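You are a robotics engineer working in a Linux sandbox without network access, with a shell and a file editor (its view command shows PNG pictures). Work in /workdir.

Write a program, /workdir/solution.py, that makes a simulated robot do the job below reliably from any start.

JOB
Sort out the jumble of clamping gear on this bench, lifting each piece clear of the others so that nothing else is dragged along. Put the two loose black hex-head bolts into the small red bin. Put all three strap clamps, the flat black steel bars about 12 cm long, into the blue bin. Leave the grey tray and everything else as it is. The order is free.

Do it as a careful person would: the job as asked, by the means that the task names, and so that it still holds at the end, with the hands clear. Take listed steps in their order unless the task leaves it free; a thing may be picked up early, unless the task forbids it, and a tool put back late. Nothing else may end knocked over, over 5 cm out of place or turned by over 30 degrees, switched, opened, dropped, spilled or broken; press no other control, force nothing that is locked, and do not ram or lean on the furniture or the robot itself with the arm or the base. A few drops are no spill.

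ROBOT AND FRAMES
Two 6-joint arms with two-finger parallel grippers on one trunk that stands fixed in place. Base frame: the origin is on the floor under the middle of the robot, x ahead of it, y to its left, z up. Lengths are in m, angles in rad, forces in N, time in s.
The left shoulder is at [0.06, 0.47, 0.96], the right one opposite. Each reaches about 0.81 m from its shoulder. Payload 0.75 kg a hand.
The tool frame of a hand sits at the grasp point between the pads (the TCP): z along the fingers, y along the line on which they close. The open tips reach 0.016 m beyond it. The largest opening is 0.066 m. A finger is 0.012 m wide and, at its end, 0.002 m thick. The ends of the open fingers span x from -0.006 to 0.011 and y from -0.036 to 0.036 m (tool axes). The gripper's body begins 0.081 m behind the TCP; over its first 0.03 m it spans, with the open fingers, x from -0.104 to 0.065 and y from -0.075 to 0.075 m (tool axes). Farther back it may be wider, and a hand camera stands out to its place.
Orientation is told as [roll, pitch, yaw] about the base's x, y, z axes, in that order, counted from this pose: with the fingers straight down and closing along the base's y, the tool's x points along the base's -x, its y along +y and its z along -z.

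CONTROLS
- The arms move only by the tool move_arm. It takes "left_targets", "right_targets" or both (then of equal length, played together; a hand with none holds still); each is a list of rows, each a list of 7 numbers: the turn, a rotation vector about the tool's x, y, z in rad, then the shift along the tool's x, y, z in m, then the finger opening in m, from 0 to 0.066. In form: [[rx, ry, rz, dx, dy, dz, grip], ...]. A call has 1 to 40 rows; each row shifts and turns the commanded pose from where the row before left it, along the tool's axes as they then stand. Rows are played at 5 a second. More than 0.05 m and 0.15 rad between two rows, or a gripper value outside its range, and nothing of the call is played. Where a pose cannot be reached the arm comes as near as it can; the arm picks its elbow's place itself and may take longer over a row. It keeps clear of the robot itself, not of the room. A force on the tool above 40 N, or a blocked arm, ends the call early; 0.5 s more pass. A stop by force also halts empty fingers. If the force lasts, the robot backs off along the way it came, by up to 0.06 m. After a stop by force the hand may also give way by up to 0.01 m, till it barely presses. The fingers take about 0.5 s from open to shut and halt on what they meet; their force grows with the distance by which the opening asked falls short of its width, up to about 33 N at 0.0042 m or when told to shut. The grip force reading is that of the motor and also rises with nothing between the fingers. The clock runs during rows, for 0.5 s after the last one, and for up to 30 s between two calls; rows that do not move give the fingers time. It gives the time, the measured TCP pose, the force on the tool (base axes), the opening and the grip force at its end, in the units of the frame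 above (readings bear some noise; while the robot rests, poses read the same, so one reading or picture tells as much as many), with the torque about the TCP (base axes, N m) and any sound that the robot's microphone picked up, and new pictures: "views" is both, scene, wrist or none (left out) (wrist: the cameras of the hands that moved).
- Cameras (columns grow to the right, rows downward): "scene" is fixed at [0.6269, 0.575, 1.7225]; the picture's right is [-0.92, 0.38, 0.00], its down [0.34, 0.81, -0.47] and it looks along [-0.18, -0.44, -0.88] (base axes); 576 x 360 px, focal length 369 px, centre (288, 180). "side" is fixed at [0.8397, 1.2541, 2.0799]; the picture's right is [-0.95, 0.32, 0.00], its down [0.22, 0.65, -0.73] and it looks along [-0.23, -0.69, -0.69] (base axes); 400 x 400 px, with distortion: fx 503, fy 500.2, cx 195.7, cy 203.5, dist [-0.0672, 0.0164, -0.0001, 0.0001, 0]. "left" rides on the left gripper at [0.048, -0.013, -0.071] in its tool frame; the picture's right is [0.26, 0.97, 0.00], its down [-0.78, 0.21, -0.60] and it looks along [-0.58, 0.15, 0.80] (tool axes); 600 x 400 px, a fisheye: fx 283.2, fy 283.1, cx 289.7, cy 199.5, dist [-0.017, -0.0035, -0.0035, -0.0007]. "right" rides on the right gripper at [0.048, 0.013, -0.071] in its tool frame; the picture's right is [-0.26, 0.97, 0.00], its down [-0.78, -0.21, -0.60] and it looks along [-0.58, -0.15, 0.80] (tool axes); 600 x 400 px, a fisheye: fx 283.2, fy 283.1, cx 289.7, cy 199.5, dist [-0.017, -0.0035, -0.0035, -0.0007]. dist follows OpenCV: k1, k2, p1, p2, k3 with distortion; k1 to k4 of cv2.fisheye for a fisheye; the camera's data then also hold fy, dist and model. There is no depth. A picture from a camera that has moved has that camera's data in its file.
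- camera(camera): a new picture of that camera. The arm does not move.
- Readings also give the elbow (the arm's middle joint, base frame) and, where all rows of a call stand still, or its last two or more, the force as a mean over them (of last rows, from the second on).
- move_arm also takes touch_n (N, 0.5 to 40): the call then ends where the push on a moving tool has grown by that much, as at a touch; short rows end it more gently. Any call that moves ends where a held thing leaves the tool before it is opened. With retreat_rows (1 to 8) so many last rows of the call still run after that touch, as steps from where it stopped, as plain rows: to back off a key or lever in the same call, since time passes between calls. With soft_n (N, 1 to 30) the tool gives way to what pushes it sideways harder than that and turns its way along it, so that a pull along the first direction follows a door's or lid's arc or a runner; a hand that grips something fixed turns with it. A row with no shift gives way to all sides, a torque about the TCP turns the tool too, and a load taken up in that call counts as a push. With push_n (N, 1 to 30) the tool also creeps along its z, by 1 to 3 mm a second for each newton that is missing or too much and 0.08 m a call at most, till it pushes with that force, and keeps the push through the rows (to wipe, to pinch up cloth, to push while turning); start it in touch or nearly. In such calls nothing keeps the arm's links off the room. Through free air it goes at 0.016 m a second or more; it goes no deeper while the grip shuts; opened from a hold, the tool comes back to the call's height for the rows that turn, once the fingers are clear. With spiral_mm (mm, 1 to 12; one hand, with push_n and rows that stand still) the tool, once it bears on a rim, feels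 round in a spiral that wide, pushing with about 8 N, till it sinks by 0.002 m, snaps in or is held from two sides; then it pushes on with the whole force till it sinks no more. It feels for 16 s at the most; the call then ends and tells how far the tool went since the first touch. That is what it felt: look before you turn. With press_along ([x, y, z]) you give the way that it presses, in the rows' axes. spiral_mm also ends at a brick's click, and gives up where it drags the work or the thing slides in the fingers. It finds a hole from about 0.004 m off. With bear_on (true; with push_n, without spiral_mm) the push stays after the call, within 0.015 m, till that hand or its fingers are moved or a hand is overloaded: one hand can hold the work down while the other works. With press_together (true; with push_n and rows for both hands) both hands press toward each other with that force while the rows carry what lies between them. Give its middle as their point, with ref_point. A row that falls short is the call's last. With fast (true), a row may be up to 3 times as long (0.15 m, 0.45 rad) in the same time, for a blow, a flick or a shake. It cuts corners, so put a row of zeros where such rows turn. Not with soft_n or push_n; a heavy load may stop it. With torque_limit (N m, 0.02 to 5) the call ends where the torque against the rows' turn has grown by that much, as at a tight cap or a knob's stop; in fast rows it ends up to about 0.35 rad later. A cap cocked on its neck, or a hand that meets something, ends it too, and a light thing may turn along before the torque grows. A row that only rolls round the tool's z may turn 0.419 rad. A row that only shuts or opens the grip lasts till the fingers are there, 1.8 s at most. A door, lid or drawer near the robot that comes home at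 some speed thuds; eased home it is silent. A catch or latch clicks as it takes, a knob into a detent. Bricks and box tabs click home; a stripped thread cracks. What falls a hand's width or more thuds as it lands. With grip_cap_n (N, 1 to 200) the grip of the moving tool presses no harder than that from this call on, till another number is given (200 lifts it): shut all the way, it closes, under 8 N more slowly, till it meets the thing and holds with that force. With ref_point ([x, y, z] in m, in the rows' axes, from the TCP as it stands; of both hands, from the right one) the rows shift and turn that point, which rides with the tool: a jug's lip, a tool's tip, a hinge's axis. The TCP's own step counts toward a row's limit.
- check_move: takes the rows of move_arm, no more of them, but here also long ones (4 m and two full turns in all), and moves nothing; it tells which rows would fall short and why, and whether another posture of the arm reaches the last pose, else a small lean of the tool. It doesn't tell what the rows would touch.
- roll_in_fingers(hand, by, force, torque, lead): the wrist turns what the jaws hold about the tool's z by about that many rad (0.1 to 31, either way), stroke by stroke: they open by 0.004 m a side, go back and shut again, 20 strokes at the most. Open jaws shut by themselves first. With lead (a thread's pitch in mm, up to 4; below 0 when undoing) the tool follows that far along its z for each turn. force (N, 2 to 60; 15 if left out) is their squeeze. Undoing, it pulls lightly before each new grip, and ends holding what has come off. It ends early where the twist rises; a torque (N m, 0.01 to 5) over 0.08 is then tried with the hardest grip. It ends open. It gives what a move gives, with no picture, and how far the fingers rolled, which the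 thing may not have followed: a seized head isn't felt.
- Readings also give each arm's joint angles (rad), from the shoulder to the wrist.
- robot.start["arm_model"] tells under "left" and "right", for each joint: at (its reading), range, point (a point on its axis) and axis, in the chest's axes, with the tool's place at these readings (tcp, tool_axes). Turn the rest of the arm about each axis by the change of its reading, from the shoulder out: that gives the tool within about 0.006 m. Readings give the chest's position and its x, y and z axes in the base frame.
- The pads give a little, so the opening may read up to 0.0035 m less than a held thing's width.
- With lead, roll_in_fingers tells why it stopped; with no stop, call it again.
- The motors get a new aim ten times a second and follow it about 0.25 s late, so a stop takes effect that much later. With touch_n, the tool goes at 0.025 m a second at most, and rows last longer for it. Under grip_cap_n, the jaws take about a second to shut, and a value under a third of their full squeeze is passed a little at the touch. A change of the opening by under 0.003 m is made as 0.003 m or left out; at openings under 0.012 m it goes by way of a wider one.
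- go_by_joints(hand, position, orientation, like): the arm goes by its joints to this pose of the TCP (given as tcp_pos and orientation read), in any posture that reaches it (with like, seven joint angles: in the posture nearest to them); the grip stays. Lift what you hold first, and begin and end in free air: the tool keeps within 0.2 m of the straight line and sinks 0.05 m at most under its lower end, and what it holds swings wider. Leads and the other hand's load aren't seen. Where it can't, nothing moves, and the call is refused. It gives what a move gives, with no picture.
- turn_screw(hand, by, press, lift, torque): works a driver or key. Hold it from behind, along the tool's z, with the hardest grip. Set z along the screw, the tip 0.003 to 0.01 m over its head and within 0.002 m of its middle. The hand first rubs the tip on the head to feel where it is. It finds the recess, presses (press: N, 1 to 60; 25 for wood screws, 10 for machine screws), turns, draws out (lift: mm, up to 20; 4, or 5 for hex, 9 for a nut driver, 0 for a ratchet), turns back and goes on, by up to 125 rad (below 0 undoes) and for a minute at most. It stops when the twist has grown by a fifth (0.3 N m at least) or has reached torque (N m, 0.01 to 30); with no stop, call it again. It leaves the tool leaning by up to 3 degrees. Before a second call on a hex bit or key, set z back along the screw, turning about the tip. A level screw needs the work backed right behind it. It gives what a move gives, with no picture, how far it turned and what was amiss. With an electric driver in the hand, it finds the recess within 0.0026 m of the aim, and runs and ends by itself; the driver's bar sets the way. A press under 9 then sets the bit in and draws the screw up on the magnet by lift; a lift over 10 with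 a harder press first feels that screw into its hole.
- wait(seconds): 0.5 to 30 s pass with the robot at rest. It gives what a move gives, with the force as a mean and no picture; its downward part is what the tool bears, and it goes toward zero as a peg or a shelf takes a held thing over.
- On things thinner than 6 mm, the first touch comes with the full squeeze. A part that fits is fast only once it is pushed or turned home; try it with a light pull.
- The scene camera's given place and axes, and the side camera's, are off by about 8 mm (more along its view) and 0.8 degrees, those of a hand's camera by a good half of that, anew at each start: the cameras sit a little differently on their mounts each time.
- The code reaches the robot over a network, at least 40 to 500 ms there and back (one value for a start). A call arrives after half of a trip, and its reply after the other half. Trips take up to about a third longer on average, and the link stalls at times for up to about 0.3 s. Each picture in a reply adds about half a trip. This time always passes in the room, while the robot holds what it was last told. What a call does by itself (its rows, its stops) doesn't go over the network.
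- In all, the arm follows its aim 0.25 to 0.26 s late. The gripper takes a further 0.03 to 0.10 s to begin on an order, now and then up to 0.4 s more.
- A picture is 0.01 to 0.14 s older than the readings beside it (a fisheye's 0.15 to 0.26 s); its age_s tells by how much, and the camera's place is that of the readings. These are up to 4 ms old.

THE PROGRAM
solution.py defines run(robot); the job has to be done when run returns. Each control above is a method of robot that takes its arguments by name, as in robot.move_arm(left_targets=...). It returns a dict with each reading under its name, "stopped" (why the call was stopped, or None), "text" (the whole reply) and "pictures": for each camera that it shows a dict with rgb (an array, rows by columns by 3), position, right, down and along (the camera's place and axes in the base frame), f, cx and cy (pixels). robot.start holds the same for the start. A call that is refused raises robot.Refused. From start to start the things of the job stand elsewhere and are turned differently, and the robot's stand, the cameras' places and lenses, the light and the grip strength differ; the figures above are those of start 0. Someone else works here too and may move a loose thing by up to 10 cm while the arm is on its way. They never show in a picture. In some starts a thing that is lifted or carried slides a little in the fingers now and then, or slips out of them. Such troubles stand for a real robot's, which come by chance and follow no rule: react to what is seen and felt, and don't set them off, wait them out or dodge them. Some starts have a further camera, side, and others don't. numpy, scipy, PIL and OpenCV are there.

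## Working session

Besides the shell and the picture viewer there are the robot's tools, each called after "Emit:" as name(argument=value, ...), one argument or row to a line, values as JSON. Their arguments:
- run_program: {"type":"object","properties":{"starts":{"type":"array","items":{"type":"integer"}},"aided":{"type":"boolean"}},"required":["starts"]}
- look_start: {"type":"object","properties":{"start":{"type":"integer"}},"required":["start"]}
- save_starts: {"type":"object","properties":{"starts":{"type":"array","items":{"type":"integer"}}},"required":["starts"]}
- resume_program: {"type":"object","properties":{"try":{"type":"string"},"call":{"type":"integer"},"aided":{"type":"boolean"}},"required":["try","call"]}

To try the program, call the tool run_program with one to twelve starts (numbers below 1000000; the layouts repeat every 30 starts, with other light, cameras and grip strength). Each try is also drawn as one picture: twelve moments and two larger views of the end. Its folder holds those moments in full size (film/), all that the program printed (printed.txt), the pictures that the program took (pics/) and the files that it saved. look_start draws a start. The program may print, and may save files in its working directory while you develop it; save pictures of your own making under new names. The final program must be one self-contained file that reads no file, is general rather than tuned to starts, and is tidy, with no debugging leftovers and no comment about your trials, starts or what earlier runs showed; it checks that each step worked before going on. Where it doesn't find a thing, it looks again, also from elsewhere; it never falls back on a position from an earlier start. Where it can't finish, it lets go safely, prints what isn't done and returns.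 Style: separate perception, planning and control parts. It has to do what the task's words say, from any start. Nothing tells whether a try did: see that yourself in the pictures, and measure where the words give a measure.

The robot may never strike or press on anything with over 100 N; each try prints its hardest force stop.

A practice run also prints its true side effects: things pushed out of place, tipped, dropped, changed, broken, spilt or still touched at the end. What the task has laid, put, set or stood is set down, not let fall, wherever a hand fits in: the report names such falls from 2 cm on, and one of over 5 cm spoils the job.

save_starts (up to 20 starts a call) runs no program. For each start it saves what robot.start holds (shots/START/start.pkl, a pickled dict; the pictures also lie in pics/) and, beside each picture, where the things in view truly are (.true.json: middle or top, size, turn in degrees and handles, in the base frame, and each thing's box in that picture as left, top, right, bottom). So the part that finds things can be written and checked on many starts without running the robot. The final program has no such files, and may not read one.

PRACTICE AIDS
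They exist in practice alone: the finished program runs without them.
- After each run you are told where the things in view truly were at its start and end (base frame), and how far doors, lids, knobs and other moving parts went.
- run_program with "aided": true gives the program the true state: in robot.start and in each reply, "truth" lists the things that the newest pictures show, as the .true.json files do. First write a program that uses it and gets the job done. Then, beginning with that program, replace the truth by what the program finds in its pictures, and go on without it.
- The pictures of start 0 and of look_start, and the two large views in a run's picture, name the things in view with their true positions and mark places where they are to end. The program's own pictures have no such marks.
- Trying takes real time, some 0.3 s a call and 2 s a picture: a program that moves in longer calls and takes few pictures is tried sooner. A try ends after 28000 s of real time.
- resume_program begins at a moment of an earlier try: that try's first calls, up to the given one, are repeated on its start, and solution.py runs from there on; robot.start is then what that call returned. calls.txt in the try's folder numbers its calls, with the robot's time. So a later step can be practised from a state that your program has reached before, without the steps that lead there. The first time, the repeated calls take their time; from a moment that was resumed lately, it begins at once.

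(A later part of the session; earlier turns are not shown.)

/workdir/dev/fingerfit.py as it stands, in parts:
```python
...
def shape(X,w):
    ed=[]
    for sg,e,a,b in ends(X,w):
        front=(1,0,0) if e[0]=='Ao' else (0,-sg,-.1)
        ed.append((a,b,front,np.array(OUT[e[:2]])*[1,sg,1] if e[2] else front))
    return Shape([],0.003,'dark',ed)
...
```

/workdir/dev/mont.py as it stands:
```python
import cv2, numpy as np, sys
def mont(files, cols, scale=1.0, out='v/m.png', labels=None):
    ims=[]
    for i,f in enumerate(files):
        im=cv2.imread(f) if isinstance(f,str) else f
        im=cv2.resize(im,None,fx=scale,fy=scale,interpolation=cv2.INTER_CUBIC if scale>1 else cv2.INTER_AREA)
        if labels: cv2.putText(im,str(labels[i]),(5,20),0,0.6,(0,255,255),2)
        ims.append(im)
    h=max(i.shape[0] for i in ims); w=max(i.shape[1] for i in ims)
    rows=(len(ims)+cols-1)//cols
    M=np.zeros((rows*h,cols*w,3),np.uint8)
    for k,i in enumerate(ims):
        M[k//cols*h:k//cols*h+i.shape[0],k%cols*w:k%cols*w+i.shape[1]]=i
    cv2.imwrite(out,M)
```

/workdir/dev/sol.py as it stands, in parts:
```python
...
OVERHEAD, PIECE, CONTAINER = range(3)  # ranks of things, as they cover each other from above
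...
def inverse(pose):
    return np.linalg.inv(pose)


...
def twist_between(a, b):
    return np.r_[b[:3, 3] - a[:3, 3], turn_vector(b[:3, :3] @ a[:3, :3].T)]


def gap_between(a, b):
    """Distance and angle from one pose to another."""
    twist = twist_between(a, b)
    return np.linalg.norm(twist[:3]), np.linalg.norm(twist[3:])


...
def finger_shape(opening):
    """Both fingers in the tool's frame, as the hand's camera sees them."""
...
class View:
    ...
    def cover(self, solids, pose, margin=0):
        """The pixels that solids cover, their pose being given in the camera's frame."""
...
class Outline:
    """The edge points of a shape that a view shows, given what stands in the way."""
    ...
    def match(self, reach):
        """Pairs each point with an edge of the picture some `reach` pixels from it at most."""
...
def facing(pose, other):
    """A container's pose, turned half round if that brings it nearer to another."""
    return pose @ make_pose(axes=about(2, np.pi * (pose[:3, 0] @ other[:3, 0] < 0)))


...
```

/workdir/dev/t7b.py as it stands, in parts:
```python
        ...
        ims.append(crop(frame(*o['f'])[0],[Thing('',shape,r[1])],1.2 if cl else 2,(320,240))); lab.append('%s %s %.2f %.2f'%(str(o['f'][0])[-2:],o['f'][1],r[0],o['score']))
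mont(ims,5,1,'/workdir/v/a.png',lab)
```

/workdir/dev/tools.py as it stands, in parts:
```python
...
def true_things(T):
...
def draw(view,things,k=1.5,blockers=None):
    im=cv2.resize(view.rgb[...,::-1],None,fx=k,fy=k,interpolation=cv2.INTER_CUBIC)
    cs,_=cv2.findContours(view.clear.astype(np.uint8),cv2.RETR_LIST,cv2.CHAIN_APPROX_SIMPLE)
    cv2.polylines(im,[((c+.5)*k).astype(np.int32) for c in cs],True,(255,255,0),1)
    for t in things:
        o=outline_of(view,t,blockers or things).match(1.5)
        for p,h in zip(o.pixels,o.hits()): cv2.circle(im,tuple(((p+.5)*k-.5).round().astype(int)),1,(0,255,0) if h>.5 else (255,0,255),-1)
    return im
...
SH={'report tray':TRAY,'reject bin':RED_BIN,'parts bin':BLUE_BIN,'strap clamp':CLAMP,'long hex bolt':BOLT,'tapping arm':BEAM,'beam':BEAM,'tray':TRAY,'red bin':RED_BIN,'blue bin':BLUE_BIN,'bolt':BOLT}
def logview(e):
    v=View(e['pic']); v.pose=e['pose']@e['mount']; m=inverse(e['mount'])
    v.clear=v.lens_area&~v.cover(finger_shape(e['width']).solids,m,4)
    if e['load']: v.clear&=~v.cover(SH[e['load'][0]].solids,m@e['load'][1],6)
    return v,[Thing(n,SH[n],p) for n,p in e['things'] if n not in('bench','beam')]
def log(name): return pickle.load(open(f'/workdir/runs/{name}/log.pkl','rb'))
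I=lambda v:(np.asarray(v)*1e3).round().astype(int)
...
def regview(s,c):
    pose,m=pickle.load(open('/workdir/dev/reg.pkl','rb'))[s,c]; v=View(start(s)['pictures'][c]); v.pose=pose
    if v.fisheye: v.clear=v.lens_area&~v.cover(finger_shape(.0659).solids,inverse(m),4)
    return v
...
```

Emit:
run_program(
  starts=[3,11,8,22],
  aided=true,
)

```text
start 3: the program ran to its end; ended at 365 s after 154 calls; force stops 10, the hardest at 40 N; side effects: tap1 head is still touched; tap1 housing is still touched; picture: runs/012_start3/film.png
truly, at the start (base frame, m): long hex bolt middle [0.375, -0.085, 0.791], turned -120.0 degrees; reject bin middle [0.382, -0.399, 0.806], turned 134.0 degrees; long hex bolt middle [0.438, -0.08, 0.791], turned -70.0 degrees; strap clamp middle [0.424, 0.097, 0.799], turned 180.0 degrees; parts bin middle [0.609, 0.264, 0.812], turned -34.0 degrees; strap clamp middle [0.375, 0.024, 0.799], turned -90.0 degrees; strap clamp middle [0.438, 0.024, 0.799], turned -90.0 degrees; first bench front tapping arm elbow middle [0.509, -0.105, 1.24], turned to -0.0 degrees (shut -64.0, open 236.0); report tray middle [0.405, -0.01, 0.793], turned -90.0 degrees; first bench front tapping arm gas spring rod middle [0.454, -0.016, 1.283], turned to -0.0 degrees (shut -80.0, open 80.0); empty tap holder middle [0.395, 0.39, 0.813], turned 180.0 degrees; first bench front tapping arm housing middle [0.657, 0.145, 1.095], turned to 0.0 degrees (shut -110.0, open 110.0); first bench front tapping arm lower bar middle [0.293, 0.0, 1.335], turned to -0.0 degrees (shut 9.0, open -56.0); first bench front tapping arm gas spring middle [0.363, 0.029, 1.385], slid to -0.0 (shut -0.12, open 0.12); shop rag middle [0.617, -0.209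, 0.789], its own corners [[0.656, -0.14, 0.787], [0.57, -0.193, 0.777], [0.645, -0.281, 0.777], [0.561, -0.198, 0.777]], 40% lying open; shop rag middle [0.617, -0.001, 0.787], its own corners [[0.665, 0.032, 0.777], [0.585, -0.011, 0.777], [0.52, -0.04, 0.777], [0.692, -0.05, 0.777]], 49% lying open
truly, at the end (base frame, m): long hex bolt middle [0.408, -0.389, 0.792], turned 135.0 degrees; reject bin middle [0.382, -0.399, 0.806], turned 134.0 degrees; long hex bolt middle [0.458, -0.076, 0.792], turned -73.0 degrees; strap clamp middle [0.608, 0.24, 0.799], turned -44.0 degrees; parts bin middle [0.609, 0.264, 0.812], turned -34.0 degrees; strap clamp middle [0.583, 0.204, 0.799], turned -54.0 degrees; strap clamp middle [0.629, 0.272, 0.799], turned -54.0 degrees; empty tap holder middle [0.395, 0.39, 0.813], turned 180.0 degrees; report tray middle [0.405, -0.015, 0.793], turned -90.0 degrees; shop rag middle [0.617, -0.209, 0.789], its own corners [[0.656, -0.14, 0.787], [0.57, -0.193, 0.777], [0.645, -0.281, 0.777], [0.561, -0.198, 0.777]], 40% lying open; shop rag middle [0.617, -0.001, 0.787], its own corners [[0.665, 0.032, 0.777], [0.585, -0.011, 0.777], [0.52, -0.04, 0.777], [0.692, -0.05, 0.777]], 49% lying open; setting block middle [0.625, -0.34, 0.802], turned -132.0 degrees; adjustable wrench middle [0.737, -0.177, 0.784], turned -140.0 degrees; first bench front tapping arm housing middle [0.666, 0.14, 1.095], turned to 2.1 degrees (shut -110.0, open 110.0); first bench front tapping arm elbow middle [0.527, -0.115, 1.24], turned to -0.2 degrees (shut -64.0, open 236.0); first bench front tapping arm power switch middle [0.737, 0.278, 1.19], turned to 0.0 degrees (shut 0.0, open 90.0)
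truly, parts that move: first bench front tapping arm elbow turns from -64 (shut) to 236 (open) degrees: -0 at the start, -0.2 to -0 on the way, -0.2 at the end; first bench front tapping arm gas spring rod turns from -80 (shut) to 80 (open) degrees: -0 at the start, -0 to -0 on the way, -0 at the end; first bench front tapping arm housing turns from -110 (shut) to 110 (open) degrees: 0 at the start, 0 to 2.1 on the way, 2.1 at the end; first bench front tapping arm lower bar turns from 9 (shut) to -56 (open) degrees: -0 at the start, -0 to -0 on the way, -0 at the end; first bench front tapping arm gas spring slides from -120 (shut) to 120 (open) mm: -0 at the start, -0 to -0 on the way, -0 at the end; first bench rear tapping arm housing turns from -110 (shut) to 110 (open) degrees: 0 at the start, 0 to 0 on the way, 0 at the end; first bench rear tapping arm power switch turns from 0 (shut) to 90 (open) degrees: 0 at the start, 0 to 0 on the way, 0 at the end; first bench left drawer slides from 0 (shut) to 380 (open) mm: 0 at the start, 0 to 0 on the way, 0 at the end
ot free
Setback: stopped in row 6 (right hand): the force on the tool passed its limit at 40 N (the readings are from after the stop); the commanded pose is now the measured one
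Setback: stopped in row 5 (right hand): the force on the tool passed its limit at 40 N (the readings are from after the stop); the commanded pose is now the measured one
Setback: stopped in row 5 (right hand): the force on the tool passed its limit at 40 N (the readings are from after the stop); the commanded pose is now the measured one
Setback: stopped in row 5 (right hand): the force on the tool passed its limit at 40 N (the readings are from after the stop); the commanded pose is now the measured one
Setback: stopped in row 5 (right hand): the force on the tool passed its limit at 40 N (the readings are from after the stop); the commanded pose is now the measured one
Setback: stopped in row 4 (right hand): the force on the tool passed its limit at 40 N (the readings are from after the stop); the commanded pose is now the measured one
Setback: stopped in row 5 (right hand): the force on the tool passed its limit at 40 N (the readings are from after the stop); the commanded pose is now the measured one
Setback: stopped in row 4 (right hand): the arm was blocked (forearm on something outside); the commanded pose is now the measured one
Setback: stopped in row 4 (right hand): the force on the tool passed its limit at 40 N (the readings are from after the stop); the commanded pose is now the measured one
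Setback: stopped in row 3 (right hand): the force on the tool passed its limit at 40 N (the readings are from after the stop); the commanded pose is now the measured one
Setback: stopped in row 3 (right hand): the force on the tool passed its limit at 40 N (the readings are from after the stop); the commanded pose is now the measured one
Setback: the hand's way is not free
Setback: the hand's way is not free
Setback: the hand's way is not free
Setback: the hand's way is not free
Setback: the hand's way is not free
Setback: the hand's way is not free
Setback: the hand's way is not free
Setback: the hand's way is not free
Setback: the hand's way is not free
Setback: the hand's way is not free
Setback: the hand's way is not free
Setback: the hand's way is not free
Setback: the hand's way is not free
Setback: the hand's way is not free
Setback: the hand's way is not free
Setback: the hand's way is not free
Setback: the hand's way is not free
Not done: a bolt is not seen in the red bin.

start 11: the program ran to its end; ended at 309 s after 128 calls; force stops 0; side effects: none; picture: runs/012_start11/film.png
truly, at the start (base frame, m): long hex bolt middle [0.375, -0.085, 0.791], turned -120.0 degrees; reject bin middle [0.391, -0.307, 0.806], turned 173.0 degrees; long hex bolt middle [0.438, -0.08, 0.791], turned -70.0 degrees; strap clamp middle [0.424, 0.097, 0.799], turned 180.0 degrees; parts bin middle [0.55, 0.361, 0.812], turned 165.0 degrees; strap clamp middle [0.375, 0.024, 0.799], turned -90.0 degrees; strap clamp middle [0.438, 0.024, 0.799], turned -90.0 degrees; first bench front tapping arm lower bar middle [0.293, 0.0, 1.335], turned to -0.0 degrees (shut 9.0, open -56.0); first bench front tapping arm gas spring rod middle [0.454,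 -0.016, 1.283], turned to -0.0 degrees (shut -80.0, open 80.0); first bench front tapping arm elbow middle [0.509, -0.105, 1.24], turned to -0.0 degrees (shut -64.0, open 236.0); first bench front tapping arm gas spring middle [0.363, 0.029, 1.385], slid to -0.0 (shut -0.12, open 0.12); report tray middle [0.405, -0.01, 0.793], turned -90.0 degrees; first bench front tapping arm upper bar middle [0.297, -0.001, 1.431], turned to -0.0 degrees (shut -61.0, open 14.0); first bench front tapping arm housing middle [0.657, 0.145, 1.095], turned to 0.0 degrees (shut -110.0, open 110.0); empty tap holder middle [-0.01, 0.149, 1.273], turned 180.0 degrees; empty tap holder middle [0.395, 0.39, 0.813], turned 180.0 degrees
truly, at the end (base frame, m): long hex bolt middle [0.402, -0.328, 0.792], turned -7.0 degrees; reject bin middle [0.391, -0.307, 0.806], turned 173.0 degrees; long hex bolt middle [0.458, -0.071, 0.792], turned -70.0 degrees; strap clamp middle [0.516, 0.406, 0.799], turned -96.0 degrees; parts bin middle [0.552, 0.361, 0.812], turned 165.0 degrees; strap clamp middle [0.544, 0.336, 0.799], turned -105.0 degrees; strap clamp middle [0.591, 0.35, 0.799], turned -85.0 degrees; report tray middle [0.405, -0.01, 0.793], turned -90.0 degrees; empty tap holder middle [0.395, 0.39, 0.813], turned 180.0 degrees; shop rag middle [0.617, -0.001, 0.787], its own corners [[0.665, 0.032, 0.777], [0.585, -0.011, 0.777], [0.52, -0.04, 0.777], [0.692, -0.05, 0.777]], 49% lying open; shop rag middle [0.617, -0.209, 0.789], its own corners [[0.656, -0.14, 0.787], [0.57, -0.193, 0.777], [0.645, -0.281, 0.777], [0.561, -0.198, 0.777]], 40% lying open; adjustable wrench middle [0.737, -0.177, 0.784], turned -140.0 degrees; first bench right drawer middle [0.45, -0.216, 0.602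], slid to 0.0 (shut 0.0, open 0.38); setting block middle [0.625, -0.34, 0.802], turned -132.0 degrees; first bench front tapping arm housing middle [0.657, 0.145, 1.095], turned to 0.0 degrees (shut -110.0, open 110.0); first bench front tapping arm elbow middle [0.509, -0.105, 1.24], turned to -0.0 degrees (shut -64.0, open 236.0)
truly, parts that move: first bench front tapping arm lower bar turns from 9 (shut) to -56 (open) degrees: -0 at the start, -0 to -0 on the way, -0 at the end; first bench front tapping arm gas spring rod turns from -80 (shut) to 80 (open) degrees: -0 at the start, -0 to -0 on the way, -0 at the end; first bench front tapping arm elbow turns from -64 (shut) to 236 (open) degrees: -0 at the start, -0 to -0 on the way, -0 at the end; first bench front tapping arm gas spring slides from -120 (shut) to 120 (open) mm: -0 at the start, -0 to -0 on the way, -0 at the end; first bench front tapping arm upper bar turns from -61 (shut) to 14 (open) degrees: -0 at the start, -0 to -0 on the way, -0 at the end; first bench front tapping arm housing turns from -110 (shut) to 110 (open) degrees: 0 at the start, 0 to 0 on the way, 0 at the end; first bench rear tapping arm housing turns from -110 (shut) to 110 (open) degrees: 0 at the start, 0 to 0 on the way, 0 at the end; first bench rear tapping arm power switch turns from 0 (shut) to 90 (open) degrees: 0 at the start, 0 to 0 on the way, 0 at the end
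Setback: the strap clamp is not where it was seen before
Setback: the hand's way is not free
Setback: the hand's way is not free
Setback: the hand's way is not free
Setback: the hand's way is not free
Setback: the hand's way is not free
Setback: the hand's way is not free
Setback: the hand's way is not free
Setback: the hand's way is not free
Setback: the hand's way is not free
Setback: the hand's way is not free
Setback: the hand's way is not free
Setback: the hand's way is not free
Setback: the hand's way is not free
Setback: the hand's way is not free
Setback: the hand's way is not free
Setback: the hand's way is not free
Setback: the hand's way is not free
Setback: the hand's way is not free
Setback: the hand's way is not free
Not done: a bolt is not seen in the red bin.

start 8: the program ran to its end; ended at 1180 s after 341 calls; force stops 6, the hardest at 40 N; side effects: none; picture: runs/012_start8/film.png
truly, at the start (base frame, m): long hex bolt middle [0.475, -0.135, 0.791], turned -120.0 degrees; reject bin middle [0.46, -0.416, 0.806], turned 176.0 degrees; long hex bolt middle [0.538, -0.13, 0.791], turned -70.0 degrees; strap clamp middle [0.524, 0.047, 0.799], turned 180.0 degrees; parts bin middle [0.707, 0.224, 0.812], turned 80.0 degrees; strap clamp middle [0.475, -0.026, 0.799], turned -90.0 degrees; strap clamp middle [0.538, -0.026, 0.799], turned -90.0 degrees; first bench front tapping arm lower bar middle [0.393, -0.05, 1.335], turned to -0.0 degrees (shut 9.0, open -56.0); report tray middle [0.505, -0.06, 0.793], turned -90.0 degrees; empty tap holder middle [0.09, 0.098, 1.273], turned 180.0 degrees; first bench front tapping arm gas spring rod middle [0.554, -0.066, 1.283], turned to -0.0 degrees (shut -80.0, open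 80.0); first bench front tapping arm elbow middle [0.609, -0.155, 1.24], turned to -0.0 degrees (shut -64.0, open 236.0); empty tap holder middle [0.495, 0.34, 0.813], turned 180.0 degrees; first bench front tapping arm chuck middle [0.09, 0.098, 1.31], turned to -0.0 degrees (shut 0.0, open 360.0); first bench front tapping arm gas spring middle [0.463, -0.021, 1.385], slid to -0.0 (shut -0.12, open 0.12); first bench front tapping arm upper bar middle [0.396, -0.051, 1.431], turned to -0.0 degrees (shut -61.0, open 14.0)
truly, at the end (base frame, m): long hex bolt middle [0.486, -0.4, 0.791], turned 0.0 degrees; reject bin middle [0.472, -0.424, 0.806], turned -179.0 degrees; long hex bolt middle [0.482, -0.441, 0.79], turned -155.0 degrees; strap clamp middle [0.71, 0.267, 0.819], turned -180.0 degrees; parts bin middle [0.706, 0.231, 0.812], turned 82.0 degrees; strap clamp middle [0.668, 0.252, 0.789], turned -21.0 degrees; strap clamp middle [0.753, 0.231, 0.789], turned -100.0 degrees; empty tap holder middle [0.495, 0.34, 0.813], turned 180.0 degrees; setting block middle [0.725, -0.39, 0.802], turned -132.0 degrees; shop rag middle [0.717, -0.259, 0.789], its own corners [[0.756, -0.19, 0.787], [0.67, -0.243, 0.777], [0.745, -0.331, 0.777], [0.661, -0.248, 0.777]], 40% lying open; first bench rear tapping arm housing middle [0.72, -0.62, 1.095], turned to 0.0 degrees (shut -110.0, open 110.0); first bench right drawer middle [0.55, -0.266, 0.602], slid to 0.0 (shut 0.0, open 0.38); report tray middle [0.506, -0.061, 0.793], turned -90.0 degrees; first bench front tapping arm elbow middle [0.609, -0.155, 1.24], turned to -0.0 degrees (shut -64.0, open 236.0); adjustable wrench middle [0.837, -0.227, 0.784], turned -140.0 degrees; first bench rear tapping arm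 power switch middle [0.817, -0.5, 1.19], turned to 0.0 degrees (shut 0.0, open 90.0)
truly, parts that move: first bench front tapping arm lower bar turns from 9 (shut) to -56 (open) degrees: -0 at the start, -0 to -0 on the way, 0 at the end; first bench front tapping arm gas spring rod turns from -80 (shut) to 80 (open) degrees: -0 at the start, -0 to -0 on the way, 0 at the end; first bench front tapping arm elbow turns from -64 (shut) to 236 (open) degrees: -0 at the start, -0 to -0 on the way, -0 at the end; first bench front tapping arm chuck turns from 0 (shut) to 360 (open) degrees: -0 at the start, -0 to -0 on the way, 0 at the end; first bench front tapping arm gas spring slides from -120 (shut) to 120 (open) mm: -0 at the start, -0 to -0 on the way, 0 at the end; first bench front tapping arm upper bar turns from -61 (shut) to 14 (open) degrees: -0 at the start, -0 to -0 on the way, 0 at the end; first bench right drawer slides from 0 (shut) to 380 (open) mm: 0 at the start, 0 to 0 on the way, 0 at the end; first bench left drawer slides from 0 (shut) to 380 (open) mm: 0 at the start, 0 to 0 on the way, 0 at the end
Setback: there is no place to look from
Setback: the hand's way is not free
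Setback: the hand's way is not free
Setback: the hand's way is not free
Setback: out of reach
Setback: the hand's way is not free
Setback: the hand's way is not free
Setback: the hand's way is not free
Setback: stopped in row 32 (right hand): the force on the tool passed its limit at 40 N (the readings are from after the stop); the commanded pose is now the measured one
Setback: stopped in row 7 (right hand): the force on the tool passed its limit at 40 N (the readings are from after the stop); the commanded pose is now the measured one
Setback: out of reach
Setback: out of reach
Setback: stopped in row 13 (right hand): the force on the tool passed its limit at 40 N (the readings are from after the stop); the commanded pose is now the measured one
Setback: out of reach
Setback: out of reach
Setback: out of reach
Setback: out of reach
Setback: out of reach
Setback: stopped in row 7 (right hand): the force on the tool passed its limit at 40 N (the readings are from after the stop); the commanded pose is now the measured one
Setback: stopped in row 35 (right hand): the force on the tool passed its limit at 40 N (the readings are from after the stop); the commanded pose is now the measured one
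Setback: the hand's way is not free
Setback: stopped in row 18 (right hand): the force on the tool passed its limit at 40 N (the readings are from after the stop); the commanded pose is now the measured one
Setback: there is no way into the red bin
Setback: there is no place to look from
Setback: there is no place to look from
Not done: a strap clamp is not seen in the blue bin.
Not done: a strap clamp is not seen in the blue bin.

start 22: the program ran to its end; ended at 403 s after 150 calls; force stops 0; side effects: none; picture: runs/012_start22/film.png
truly, at the start (base frame, m): long hex bolt middle [0.375, -0.035, 0.791], turned -120.0 degrees; reject bin middle [0.369, -0.274, 0.806], turned -133.0 degrees; long hex bolt middle [0.438, -0.03, 0.791], turned -70.0 degrees; strap clamp middle [0.424, 0.147, 0.799], turned 180.0 degrees; parts bin middle [0.601, 0.325, 0.812], turned -32.0 degrees; strap clamp middle [0.375, 0.074, 0.799], turned -90.0 degrees; strap clamp middle [0.438, 0.074, 0.799], turned -90.0 degrees; first bench front tapping arm housing middle [0.657, 0.195, 1.095], turned to 0.0 degrees (shut -110.0, open 110.0); first bench front tapping arm elbow middle [0.509, -0.055, 1.24], turned to -0.0 degrees (shut -64.0, open 236.0); first bench front tapping arm lower bar middle [0.293, 0.05, 1.335], turned to -0.0 degrees (shut 9.0, open -56.0); empty tap holder middle [0.395, 0.44, 0.813], turned 180.0 degrees; first bench front tapping arm gas spring rod middle [0.454, 0.034, 1.283], turned to -0.0 degrees (shut -80.0, open 80.0); first bench front tapping arm gas spring middle [0.363, 0.079, 1.385], slid to -0.0 (shut -0.12, open 0.12); first bench front tapping arm power switch middle [0.733, 0.33, 1.19], turned to 0.0 degrees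 (shut 0.0, open 90.0); first bench front tapping arm upper bar middle [0.297, 0.049, 1.431], turned to -0.0 degrees (shut -61.0, open 14.0); report tray middle [0.405, 0.04, 0.793], turned -90.0 degrees
truly, at the end (base frame, m): long hex bolt middle [0.361, -0.249, 0.792], turned -133.0 degrees; reject bin middle [0.369, -0.274, 0.806], turned -133.0 degrees; long hex bolt middle [0.467, -0.03, 0.792], turned -71.0 degrees; strap clamp middle [0.435, 0.14, 0.799], turned 179.0 degrees; parts bin middle [0.604, 0.323, 0.812], turned -31.0 degrees; strap clamp middle [0.621, 0.335, 0.799], turned -33.0 degrees; strap clamp middle [0.599, 0.293, 0.799], turned -42.0 degrees; report tray middle [0.414, 0.029, 0.793], turned -91.0 degrees; empty tap holder middle [0.395, 0.44, 0.813], turned 180.0 degrees; shop rag middle [0.617, 0.049, 0.787], its own corners [[0.665, 0.082, 0.777], [0.585, 0.039, 0.777], [0.52, 0.01, 0.777], [0.692, 0.0, 0.777]], 49% lying open; shop rag middle [0.617, -0.159, 0.789], its own corners [[0.656, -0.09, 0.787], [0.57, -0.142, 0.777], [0.645, -0.23, 0.777], [0.561, -0.147, 0.777]], 40% lying open; adjustable wrench middle [0.737, -0.127, 0.784], turned -140.0 degrees; first bench right drawer middle [0.45, -0.166, 0.602], slid to 0.0 (shut 0.0, open 0.38); setting block middle [0.625, -0.29, 0.802], turned -132.0 degrees; first bench front tapping arm housing middle [0.657, 0.195, 1.095], turned to 0.0 degrees (shut -110.0, open 110.0); first bench front tapping arm elbow middle [0.509, -0.055, 1.24], turned to -0.0 degrees (shut -64.0, open 236.0)
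truly, parts that move: first bench front tapping arm housing turns from -110 (shut) to 110 (open) degrees: 0 at the start, 0 to 0 on the way, 0 at the end; first bench front tapping arm elbow turns from -64 (shut) to 236 (open) degrees: -0 at the start, -0 to -0 on the way, -0 at the end; first bench front tapping arm lower bar turns from 9 (shut) to -56 (open) degrees: -0 at the start, -0 to -0 on the way, -0 at the end; first bench front tapping arm gas spring rod turns from -80 (shut) to 80 (open) degrees: -0 at the start, -0 to -0 on the way, -0 at the end; first bench front tapping arm gas spring slides from -120 (shut) to 120 (open) mm: -0 at the start, -0 to -0 on the way, -0 at the end; first bench front tapping arm power switch turns from 0 (shut) to 90 (open) degrees: 0 at the start, 0 to 0 on the way, 0 at the end; first bench front tapping arm upper bar turns from -61 (shut) to 14 (open) degrees: -0 at the start, -0 to -0 on the way, -0 at the end; first bench rear tapping arm housing turns from -110 (shut) to 110 (open) degrees: 0 at the start, 0 to 0 on the way, 0 at the end
Setback: the fingers did not get down beside the strap clamp
Setback: the fingers did not get down beside the strap clamp
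Setback: the fingers did not get down beside the strap clamp
Setback: the fingers did not get down beside the strap clamp
Setback: the fingers did not get down beside the strap clamp
Setback: the fingers did not get down beside the strap clamp
Setback: the fingers did not get down beside the strap clamp
Setback: the fingers did not get down beside the strap clamp
Setback: the hand's way is not free
Setback: the hand's way is not free
Setback: the hand's way is not free
Setback: the hand's way is not free
Setback: the hand's way is not free
Setback: the hand's way is not free
Setback: the hand's way is not free
Setback: the hand's way is not free
Setback: the hand's way is not free
Setback: the hand's way is not free
Setback: the hand's way is not free
Setback: the hand's way is not free
Setback: the hand's way is not free
Setback: the hand's way is not free
Setback: the hand's way is not free
Setback: the hand's way is not free
Setback: the hand's way is not free
Setback: the hand's way is not free
Setback: the hand's way is not free
Not done: a strap clamp is not seen in the blue bin.
Not done: a bolt is not seen in the red bin.
```

```bash
cd /workdir && grep -v '^    [lr] c' runs/012_start11/out.txt | cut -c1-190 | uniq | head -110; tail -1 runs/012_start*/out.txt
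```

```text
FIXTURES ['[ 485 -142  776] -120', '[404 -11 776] 89', '[549 357 776] 74', '[ 389 -306  776] 83'] 36s
FACE [405 -20 776]
  look 0 c3 [348  15 925] [ -2  -2   1   0 -10 -27] tray:0.86 red :0.76  1.9s
FACE [405 -20 776]
  look 1 c5 [424  37 927] [ -2  -2   1   0  -7 -30] tray:0.77  2.1s
      cand 2 0.75 [374  22 797] 89; 0.70 [436  21 797] 90; 0.64 [420  95 796] 0; 0.62 [376  21 797] 86
      cand 2 0.74 [434 -74 790] -71; 0.72 [377 -80 790] -120; 0.67 [378 -80 790] -123; 0.65 [377 -80 790] -116
PLACE s2 [374  22 797] 89
      cand 2 0.71 [436  21 797] 90; 0.67 [436  21 796] 91; 0.65 [420  95 796] 0; 0.57 [420  99 796] 4
      cand 2 0.76 [434 -74 790] -71; 0.73 [377 -80 790] -120; 0.67 [434 -74 790] -74; 0.66 [377 -80 790] -117
PLACE b4 [434 -74 790] -71
      cand 2 0.73 [437  21 797] 90; 0.66 [437  22 796] 87; 0.66 [421  95 796] 0; 0.58 [437  25 797] -89
      cand 2 0.74 [377 -80 790] -120; 0.66 [377 -80 790] -116; 0.64 [376 -80 790] -117; 0.56 [373 -86 790] -119
PLACE b3 [377 -80 790] -120
      cand 2 0.73 [437  21 797] 90; 0.69 [438  21 796] 88; 0.65 [421  95 796] 0; 0.59 [437  25 797] -89
PLACE s1 [437  21 797] 90
      cand 2 0.68 [421  96 796] 0; 0.66 [421  95 796] 0; 0.58 [420  99 796] 4; 0.55 [426  96 797] 179
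PLACE s0 [421  96 796] 0
TAKE s1 [437  21 797] 90 cost 0.2 [44 21  0] lean [ 0.43 -0.  ]
      cand 1 
  look 2 c8 [439  29 873] [ -1  -1   0  -7 -14 -26] tray:0.89 s0:0.66 s1:0.51 s2:0.76 b3:0.88 b4:0.82  2.9s
      cand 1 
  look 3 c10 [435  25 846] [ -2  -1   0  -8 -14 -26] tray:0.85 s0:0.68 s1:0.53 s2:0.86 b3:0.89 b4:0.82  3.0s
LOSE s1
DELIVER blue bin
  look 4 c14 [439  27 857] [ -2  -1   0  -8 -13 -26] tray:0.82 s2:0.88 b3:0.87 load [ 1 -2 30] 1.5s
      carry 3.5 to [548 356 798] 75
  look 5 c16 [515 163 915] [ -3  -2   1  -7 -22 -24] s0:0.68 s2:0.72 load [1 0 5] 1.8s
      carry 2.5 to [585 346 798] 94
  look 6 c18 [584 348 886] [ -2  -3   1   1 -24 -28] blue:0.89 load [ 0  0 10] 1.6s
      carry 1.3 to [585 346 798] 94
PLACE s1 [588 343 796] 94
  look 7 c27 [582 354 884] [ -3  -4   0   6 -19 -29] blue:0.90 s1:0.79  1.8s
TAKE s2 [374  22 797] 89 cost 0.0 [44 21  0] lean [ 0.22 -0.  ]
  look 8 c29 [377  27 884] [ -2  -2   1  -3 -12 -27] tray:0.85 s0:0.68 s2:0.57  1.7s
      cand 1 0.63 [374  23 797] -90; 0.58 [374  21 797] 89; 0.55 [379  22 797] -96; 0.54 [379  22 788] -90 z[-0. -1.  0.]
LOSE s2
PLACE s2 [374  23 797] -90
  look 9 c31 [376  24 852] [ -1  -3   1  -5 -11 -28] tray:0.68 s0:0.68 s2:0.56  2.8s
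SETBACK the strap clamp is not where it was seen before
GET_CLEAR 
TAKE s2 [374  23 797] -91 cost 0.0 [44 21  0] lean [ 0.22 -0.  ]
  look 10 c34 [372  27 873] [ -1  -3   1  -3 -11 -27] tray:0.82 s0:0.70 s2:0.60  1.7s
  look 11 c36 [374  28 849] [ -1  -3   1  -2  -9 -27] tray:0.70 s0:0.67 s2:0.56  1.4s
LOSE s2
DELIVER blue bin
  look 12 c40 [372  27 860] [ -1  -3   1  -2 -10 -27] tray:0.71 load [ 2  2 83] 1.8s
      carry 1.1 to [540 327 798] -104
      cand 1 
  look 13 c42 [499 176 930] [ -2  -1   1  -1 -15 -22] blue:0.56 s0:0.66 load [ 4 -1  5] 1.8s
      carry 0.9 to [541 327 798] -104
  look 14 c44 [544 333 896] [ -2  -3   0   1  -9 -28] blue:0.78 s1:0.57 load [ 3 -2  1] 1.9s
      carry 0.9 to [541 327 798] -104
PLACE s2 [540 325 796] -105
      cand 1 0.66 [541 331 796] 74; 0.55 [543 331 796] 69; 0.51 [541 334 796] -107; 0.43 [544 330 796] 78
LOSE s2
PLACE s2 [541 331 796] 74
  look 15 c53 [543 338 892] [ -2  -3   0   0  -7 -28] blue:0.79 s1:0.62 s2:0.59  2.1s
TAKE s0 [421  96 796] 0 cost 3.9 [32 10 17] lean [ 0.52 -0.12]
  look 16 c56 [416  91 885] [ -1  -2   1   6   4 -30] tray:0.75 s0:0.89 b4:0.82  1.4s
  look 17 c58 [414  92 849] [ -1  -3   1   5   8 -31] tray:0.84 s0:0.86 b4:0.82  1.6s
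LOSE s0
PLACE s0 [424  79 796] 0
TAKE s0 [424  79 796] 0 cost 0.3 [41 21  0] lean [ 0.11 -0.12]
  look 18 c70 [422  76 881] [  0  -2   1  -1   8 -29] tray:0.81 s0:0.86 b4:0.86  1.8s
  look 19 c72 [419  77 853] [  0  -2   0  -2  10 -30] tray:0.76 s0:0.83 b3:0.83 b4:0.87  1.4s
LOSE s0
DELIVER blue bin
  look 20 c76 [419  75 856] [  0  -2   0  -2  11 -29] tray:0.81 b3:0.87 b4:0.87 load [ -1   1 -22] 1.5s
      carry 2.3 to [517 400 802] 84 z[0.05 0.33 0.94]
  look 21 c78 [481 167 929] [ -1  -3   0  -1   6 -23] tray:0.82 load [-4 -4 99] 1.7s
      carry 2.3 to [518 400 801] 84 z[0.03 0.34 0.94]
  look 22 c80 [523 398 894] [ -1  -3   0  -2   4 -25] blue:0.85 s1:0.71 s2:0.75 load [  3   0 -24] 1.6s
      carry 1.6 to [518 400 802] 84 z[0.04 0.34 0.94]
PLACE s0 [512 401 796] 84
  look 23 c90 [523 398 895] [ -2  -3   0  -4   0 -24] blue:0.85 s0:0.67 s1:0.69 s2:0.68  1.4s
TAKE b3 [376 -81 790] -120 cost 0.7 [39 10  0] lean [ 0.3 -0. ]
  look 24 c93 [372 -91 874] [ -3   2   2  22  12 -27] tray:0.87 red :0.89 b3:0.77 b4:0.79  1.3s
  look 25 c95 [372 -89 833] [ -3   2   2  22   9 -27] tray:0.88 b3:0.79 b4:0.79  1.3s
LOSE b3
DELIVER red bin
  look 26 c99 [371 -89 848] [ -3   2   2  22   9 -29] tray:0.88 b4:0.80 load [ 0  1 -8] 1.4s
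      carry 1.5 to [ 397 -285  791] -6
  look 27 c101 [ 359 -178  913] [ -2   2   2  20   9 -26]  load [ 0  0 33] 1.6s
      carry 0.9 to [ 392 -328  791] -6
  look 28 c103 [ 404 -326  882] [  0   3   0  15  -8 -25] red :0.93 load [ 0 -1 42] 1.7s
      carry 0.7 to [ 392 -329  791] -6
PLACE b3 [ 395 -327  790] -6
  look 29 c113 [ 401 -328  882] [ -1   3   0  15  -7 -25] red :0.94 b3:0.76  1.4s
TAKE b4 [434 -74 790] -70 cost 1.7 [ 36  10 -17] lean [ 0.14 -0.2 ]
  look 30 c115 [433 -77 888] [ -4   1   3  36  11 -22] tray:0.78 b4:0.83  2.3s
  look 31 c117 [436 -75 837] [ -4   2   2  35  14 -24] tray:0.78 b4:0.85  1.6s
LOSE b4
PLACE b4 [458 -63 790] -71
TAKE b4 [458 -63 790] -71 cost 2.8 [ 27  10 -17] lean [ 0.12 -0.39]
SETBACK the hand's way is not free
GET_CLEAR 
TAKE b4 [458 -63 790] -71 cost 2.8 [ 27  10 -17] lean [ 0.12 -0.39]
SETBACK the hand's way is not free
GET_CLEAR 
TAKE b4 [458 -63 790] -71 cost 2.8 [ 27  10 -17] lean [ 0.12 -0.39]
SETBACK the hand's way is not free
GET_CLEAR 
TAKE b4 [458 -63 790] -71 cost 2.8 [ 27  10 -17] lean [ 0.12 -0.39]
SETBACK the hand's way is not free
GET_CLEAR 
TAKE b4 [458 -63 790] -71 cost 2.8 [ 27  10 -17] lean [ 0.12 -0.39]
SETBACK the hand's way is not free
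GET_CLEAR 
TAKE b4 [458 -63 790] -71 cost 2.8 [ 27  10 -17] lean [ 0.12 -0.39]tail: option used in invalid context -- 1
```

```bash
cd /workdir; for f in runs/012_start*/out.txt; do tail -n 1 $f; done; grep -v '^    [lr] c' runs/012_start22/out.txt | cut -c1-170 | uniq | sed -n '18,75p'
```

```text
END 622s real 92s cpu
END 838s real 199s cpu
END 724s real 115s cpu
END 2005s real 335s cpu
PLACE s0 [372  75 797] 89
TAKE s2 [436  74 797] 89 cost 0.2 [44 21  0] lean [0.43 0.  ]
  look 2 c8 [435  80 874] [ -5   2  -6  48  -1 -38] tray:0.90 s0:0.74 s1:0.67 s2:0.58 b3:0.89 b4:0.79  1.4s
  look 3 c10 [436  80 848] [ -6   2  -6  45   1 -40] tray:0.90 s0:0.86 s1:0.63 s2:0.62 b3:0.89  1.5s
LOSE s2
DELIVER blue bin
  look 4 c14 [438  83 853] [ -4   2  -7  50  -4 -37] tray:0.67 s0:0.86 b3:0.79 load [ -2   0 -10] 1.4s
      carry 3.6 to [573 269 802] 128
      cand 1 
  look 5 c16 [504 175 907] [ -4   3  -6  60  -1 -16] tray:0.74 s0:0.83 s1:0.54 load [ 2 -3 43] 2.3s
      carry 1.8 to [595 303 797] 128
  look 6 c18 [592 303 896] [ -4   0  -5  59  19 -16] tray:0.60 blue:0.84 load [  -2   -9 -221] 1.5s
      carry 5.2 to [595 303 806] 138 z[0.15 0.09 0.98]
  look 7 c20 [595 301 903] [ -5  -1  -5  60  19 -18] tray:0.60 blue:0.87 load [  1   1 -26] 1.8s
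      carry 6.3 to [595 304 808] 138 z[0.19 0.11 0.98]
PLACE s2 [595 303 796] 138
      cand 1 
LOSE s2
  look 8 c30 [593 305 908] [ -6  -1  -5  65  22 -15] tray:0.61 blue:0.65  1.7s
FACE [598 323 776]
  look 9 c32 [540 291 925] [ -4   2  -1  64   2 -17] blue:0.87  1.7s
FACE [598 323 776]
  look 10 c34 [562 381 917] [ -5   1  -4  57  17 -23] blue:0.85  1.8s
      cand 3 0.65 [596 294 796] 136; 0.45 [593 297 796] -44; 0.42 [597 297 796] 132; 0.39 [592 291 796] 131
PLACE s2 [596 294 796] 136
TAKE s0 [372  75 797] 89 cost 0.0 [44 21  0] lean [ 0.11 -0.  ]
      cand 1 
  look 11 c37 [378  79 879] [  0   0  -1  58 -13 -13] tray:0.65 s0:0.47 s1:0.68  2.8s
  look 12 c39 [373  79 850] [ -1   0  -2  56 -15 -16] tray:0.59 s0:0.63 s1:0.72  1.3s
LOSE s0
DELIVER blue bin
  look 13 c43 [375  82 860] [  0   0  -2  56 -19 -16]  load [ 0 -1 41] 1.4s
      carry 2.1 to [639 372 797] 147
      cand 1 
LOSE s1
  look 14 c45 [482 202 932] [-3  4 -2 68 -9 -1] tray:0.76 s2:0.73 load [  5  -1 -39] 2.1s
      carry 1.8 to [640 372 797] 147
  look 15 c47 [567 270 892] [-4  2 -2 60  2 -8] tray:0.59 s2:0.57 load [  1   0 -10] 1.4s
      carry 2.5 to [618 338 797] 147
  look 16 c49 [608 342 891] [-6  1 -3 61 11 -4] tray:0.60 blue:0.78 s2:0.64 load [ 0  0 10] 1.4s
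      carry 1.5 to [618 338 797] 147
PLACE s0 [620 336 796] 147
      cand 1 
  look 17 c58 [609 343 893] [-6  2 -3 59 10 -3] tray:0.51 blue:0.83 s0:0.75 s2:0.61  1.8s
FACE [404  34 776]
  look 18 c61 [347  70 923] [  0   1  -1  51 -40  -8] tray:0.82 blue:0.74 b3:0.77 b4:0.83  1.4s
FACE [404  34 776]
  look 19 c63 [420  95 919] [ -3   4  -3  55 -24 -19] tray:0.82 b3:0.87 b4:0.85  1.4s
      cand 3 0.66 [418 154 796] 0; 0.62 [418 153 796] 0; 0.61 [418 155 796] 1; 0.56 [423 154 797] 179
PLACE s1 [418 154 796] 0
TAKE s1 [418 154 796] 0 cost 6.0 [32 21  0] lean [0. 0.]
  look 20 c65 [418 153 877] [ -1   4  -2  54 -25 -18] tray:0.87 s1:0.80 b4:0.86  1.6s
  look 21 c67 [416 151 852] [ -1   4  -1  52 -23 -21] tray:0.84 s1:0.77 b4:0.87  1.3s
SETBACK the fingers did not get down beside the strap clamp
GET_CLEAR 
TAKE s1 [418 154 796] 0 cost 6.1 [32 21  0] lean [0.   0.12]
  look 22 c71 [413 153 878] [ -2   5  -2  54 -18 -24] tray:0.83 s1:0.68 b3:0.85 b4:0.87  1.7s
  look 23 c73 [415 153 853] [ -3   4  -2  50 -15 -26] tray:0.84 s1:0.65 b3:0.87 b4:0.87  1.3s
```

View /workdir/runs/012_start3/film.png

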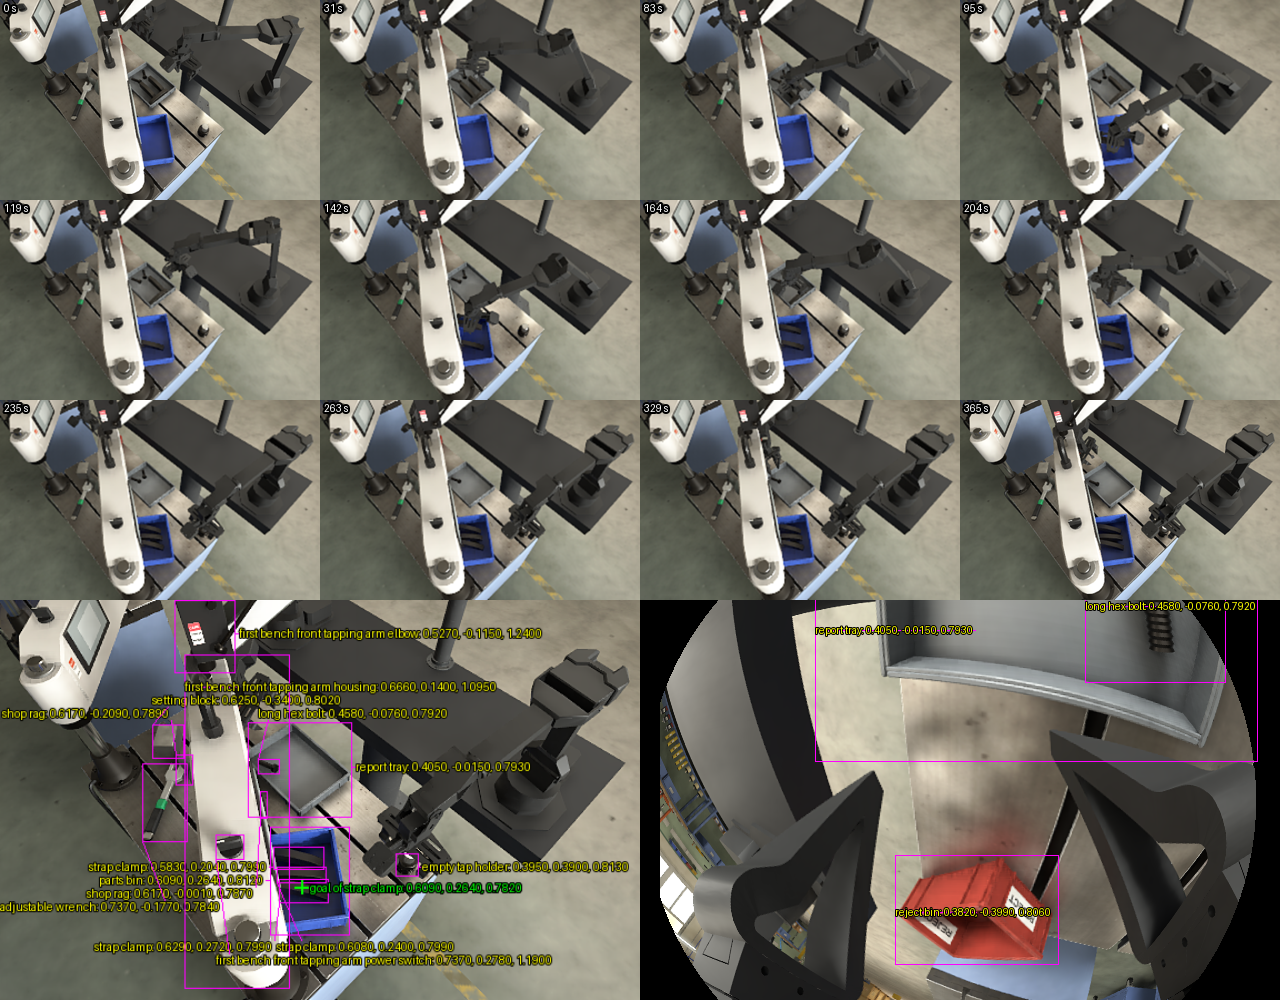

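```bash
cd /workdir && cat >> dev/tools.py <<'E'
import functools,glob
@functools.lru_cache(2)
def runlog(name):
    d=sorted(glob.glob(f'/workdir/runs/{name}'))[-1]; return pickle.load(open(d+'/log.pkl','rb'))
def lv(name,i):
    L,C=runlog(name); e=dict(L[i]); r=C[e['call']][2]; e['pic']=r['pictures'][e['side']]; v,T=logview(e); return v,T,e,r.get('truth')
def sheet(name,looks,out,k=1,cols=2):
    ims=[]
    for i in looks:
        v,T,e,_=lv(name,i); im=draw(v,T,k)
        if e['load']:
            v.clear=v.lens_area&~v.cover(finger_shape(e['width']).solids,inverse(e['mount']),4)
            for p in Outline(v,SH[e['load'][0]],e['pose']@e['load'][1]).match(1.5).pixels: cv2.circle(im,tuple((p*k).round().astype(int)),2,(0,255,255),-1)
        cv2.putText(im,str(i),(5,25),0,.8,(0,255,255),2); ims.append(im)
    while len(ims)%cols: ims.append(0*ims[0])
    cv2.imwrite('/workdir/v/'+out,np.vstack([np.hstack(ims[i:i+cols]) for i in range(0,len(ims),cols)]))
def cmp(name,looks=None):
    L,C=runlog(name)
    for i in looks or range(len(L)):
        e=L[i]; A=true_things(C[e['call']][2]['truth']); out=[]
        for n,p in e['things']:
            c=[t for t in A if t.shape is SH[n]]
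            if c:
                t=min(c,key=lambda t:gap_between(t.pose,p)[0]); q=facing(p,t.pose); d=twist_between(t.pose,q)
                if np.linalg.norm(d[:3])<.05: out.append('%s%s %d,%d,%d'%(n[:2],'*'*int(t.shape.rank==PIECE and (q!=p).any()),*I(d[[0,1,5]])))
        print(i,' | '.join(out))
E
cd dev && OMP_NUM_THREADS=1 python3 - <<'P'
from tools import *
cmp('012_start22',range(0,22)); sheet('012_start22',[3,4,6,8],'a.png')
P
```

```text
0 ta -8,2,-8 | tr -3,3,-4 | bl -3,1,-1 | re -4,5,-13
1 ta -9,2,-9 | tr -3,3,-6 | bl -3,0,-2 | re -4,5,-14
2 ta -8,2,-8 | tr -2,3,-5 | bl -2,1,-2 | re -3,5,-13 | st -3,4,-3 | st -2,3,-2 | st -3,2,-5 | bo -3,2,-4 | bo -2,2,-34
3 ta -8,2,-8 | tr -2,3,-5 | bl -2,1,-2 | re -3,5,-13 | st -3,4,-4 | st -2,3,-2 | st -3,2,-5 | bo -3,2,-6 | bo -3,2,-34
4 ta -8,2,-8 | tr -2,3,-5 | bl -2,1,-2 | re -3,5,-13 | st -3,4,-5 | st -2,0,-20 | bo -3,2,-5 | bo -2,2,-34
5 ta -8,2,-8 | tr -2,3,-5 | bl -2,1,-2 | re -3,5,-13 | st -3,4,-6 | st -2,0,-20 | bo -3,2,-7 | bo -2,2,-33
6 ta -8,2,-7 | tr -2,3,-4 | bl -2,1,0 | re -3,5,-12 | st -3,4,-5 | st -2,0,-18 | bo -3,2,-6 | bo -2,2,-36
7 ta -8,2,-7 | tr -2,3,-4 | bl -2,1,-1 | re -3,5,-12 | st -3,4,-5 | st -2,0,-17 | bo -3,2,-7 | bo -2,2,-39
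8 ta -8,2,-7 | tr -2,3,-4 | bl -5,3,-18 | re -3,5,-12 | st -3,4,-5 | st -2,0,-17 | bo -3,2,-8 | bo -2,2,-39
9 ta -8,2,-7 | tr -2,3,-4 | bl -5,3,-17 | re -3,5,-12 | st -3,4,-5 | st -2,0,-16 | bo -3,2,-7 | bo -2,2,-39
10 bl -5,3,-17 | re -3,5,-12 | st -3,4,-5 | st -2,0,-17 | bo -3,2,-7 | bo -2,2,-39
11 ta -8,2,-9 | tr -2,3,-5 | bl -5,2,-19 | re -4,5,-14 | st -3,4,-7 | st -2,0,-19 | st -4,3,-19 | bo -3,2,-9 | bo -3,2,-41
12 ta -8,2,-9 | tr -2,3,-5 | bl -5,2,-19 | re -4,5,-14 | st -3,4,-7 | st -2,0,-19 | st -4,3,-19 | bo -3,2,-9 | bo -3,2,-41
13 ta -8,2,-9 | tr -2,3,-5 | bl -5,2,-19 | re -4,5,-14 | st -1,-1,-1 | st -4,3,-19 | bo -3,2,-9 | bo -3,2,-41
14 ta -8,2,-9 | tr -3,3,-5 | bl -5,2,-19 | re -4,5,-14 | st -4,3,-18 | bo -4,2,-10 | bo -3,2,-40
15 ta -8,2,-9 | tr -2,3,-5 | bl -5,3,-19 | re -4,5,-14 | st -4,3,-18 | bo -3,2,-11 | bo -3,2,-42
16 bl -5,2,-19 | re -4,5,-15 | st -4,3,-19 | bo -4,2,-11 | bo -3,2,-42
17 bl -5,2,-18 | re -4,5,-15 | st -4,2,19 | st -4,3,-17 | bo -4,2,-11 | bo -3,2,-43
18 ta -8,2,-11 | tr -3,3,-7 | bl -4,2,-19 | re -5,5,-16 | st -4,2,18 | st -4,2,-19 | bo -4,2,-12 | bo -3,2,-41
19 ta -8,2,-12 | tr -3,3,-7 | bl -4,2,-20 | re -5,5,-16 | st -4,2,18 | st -4,2,-19 | bo -4,2,-13 | bo -3,2,-38
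20 ta -8,2,-11 | tr -3,3,-7 | bl -4,2,-19 | re -5,5,-16 | st -4,2,18 | st -2,3,0 | st -4,2,-19 | bo -4,2,-12 | bo -3,2,-34
21 ta -8,2,-11 | tr -3,3,-7 | bl -4,2,-19 | re -5,5,-16 | st -4,2,18 | st -2,3,0 | st -4,2,-19 | bo -4,2,-12 | bo -3,2,-31
```

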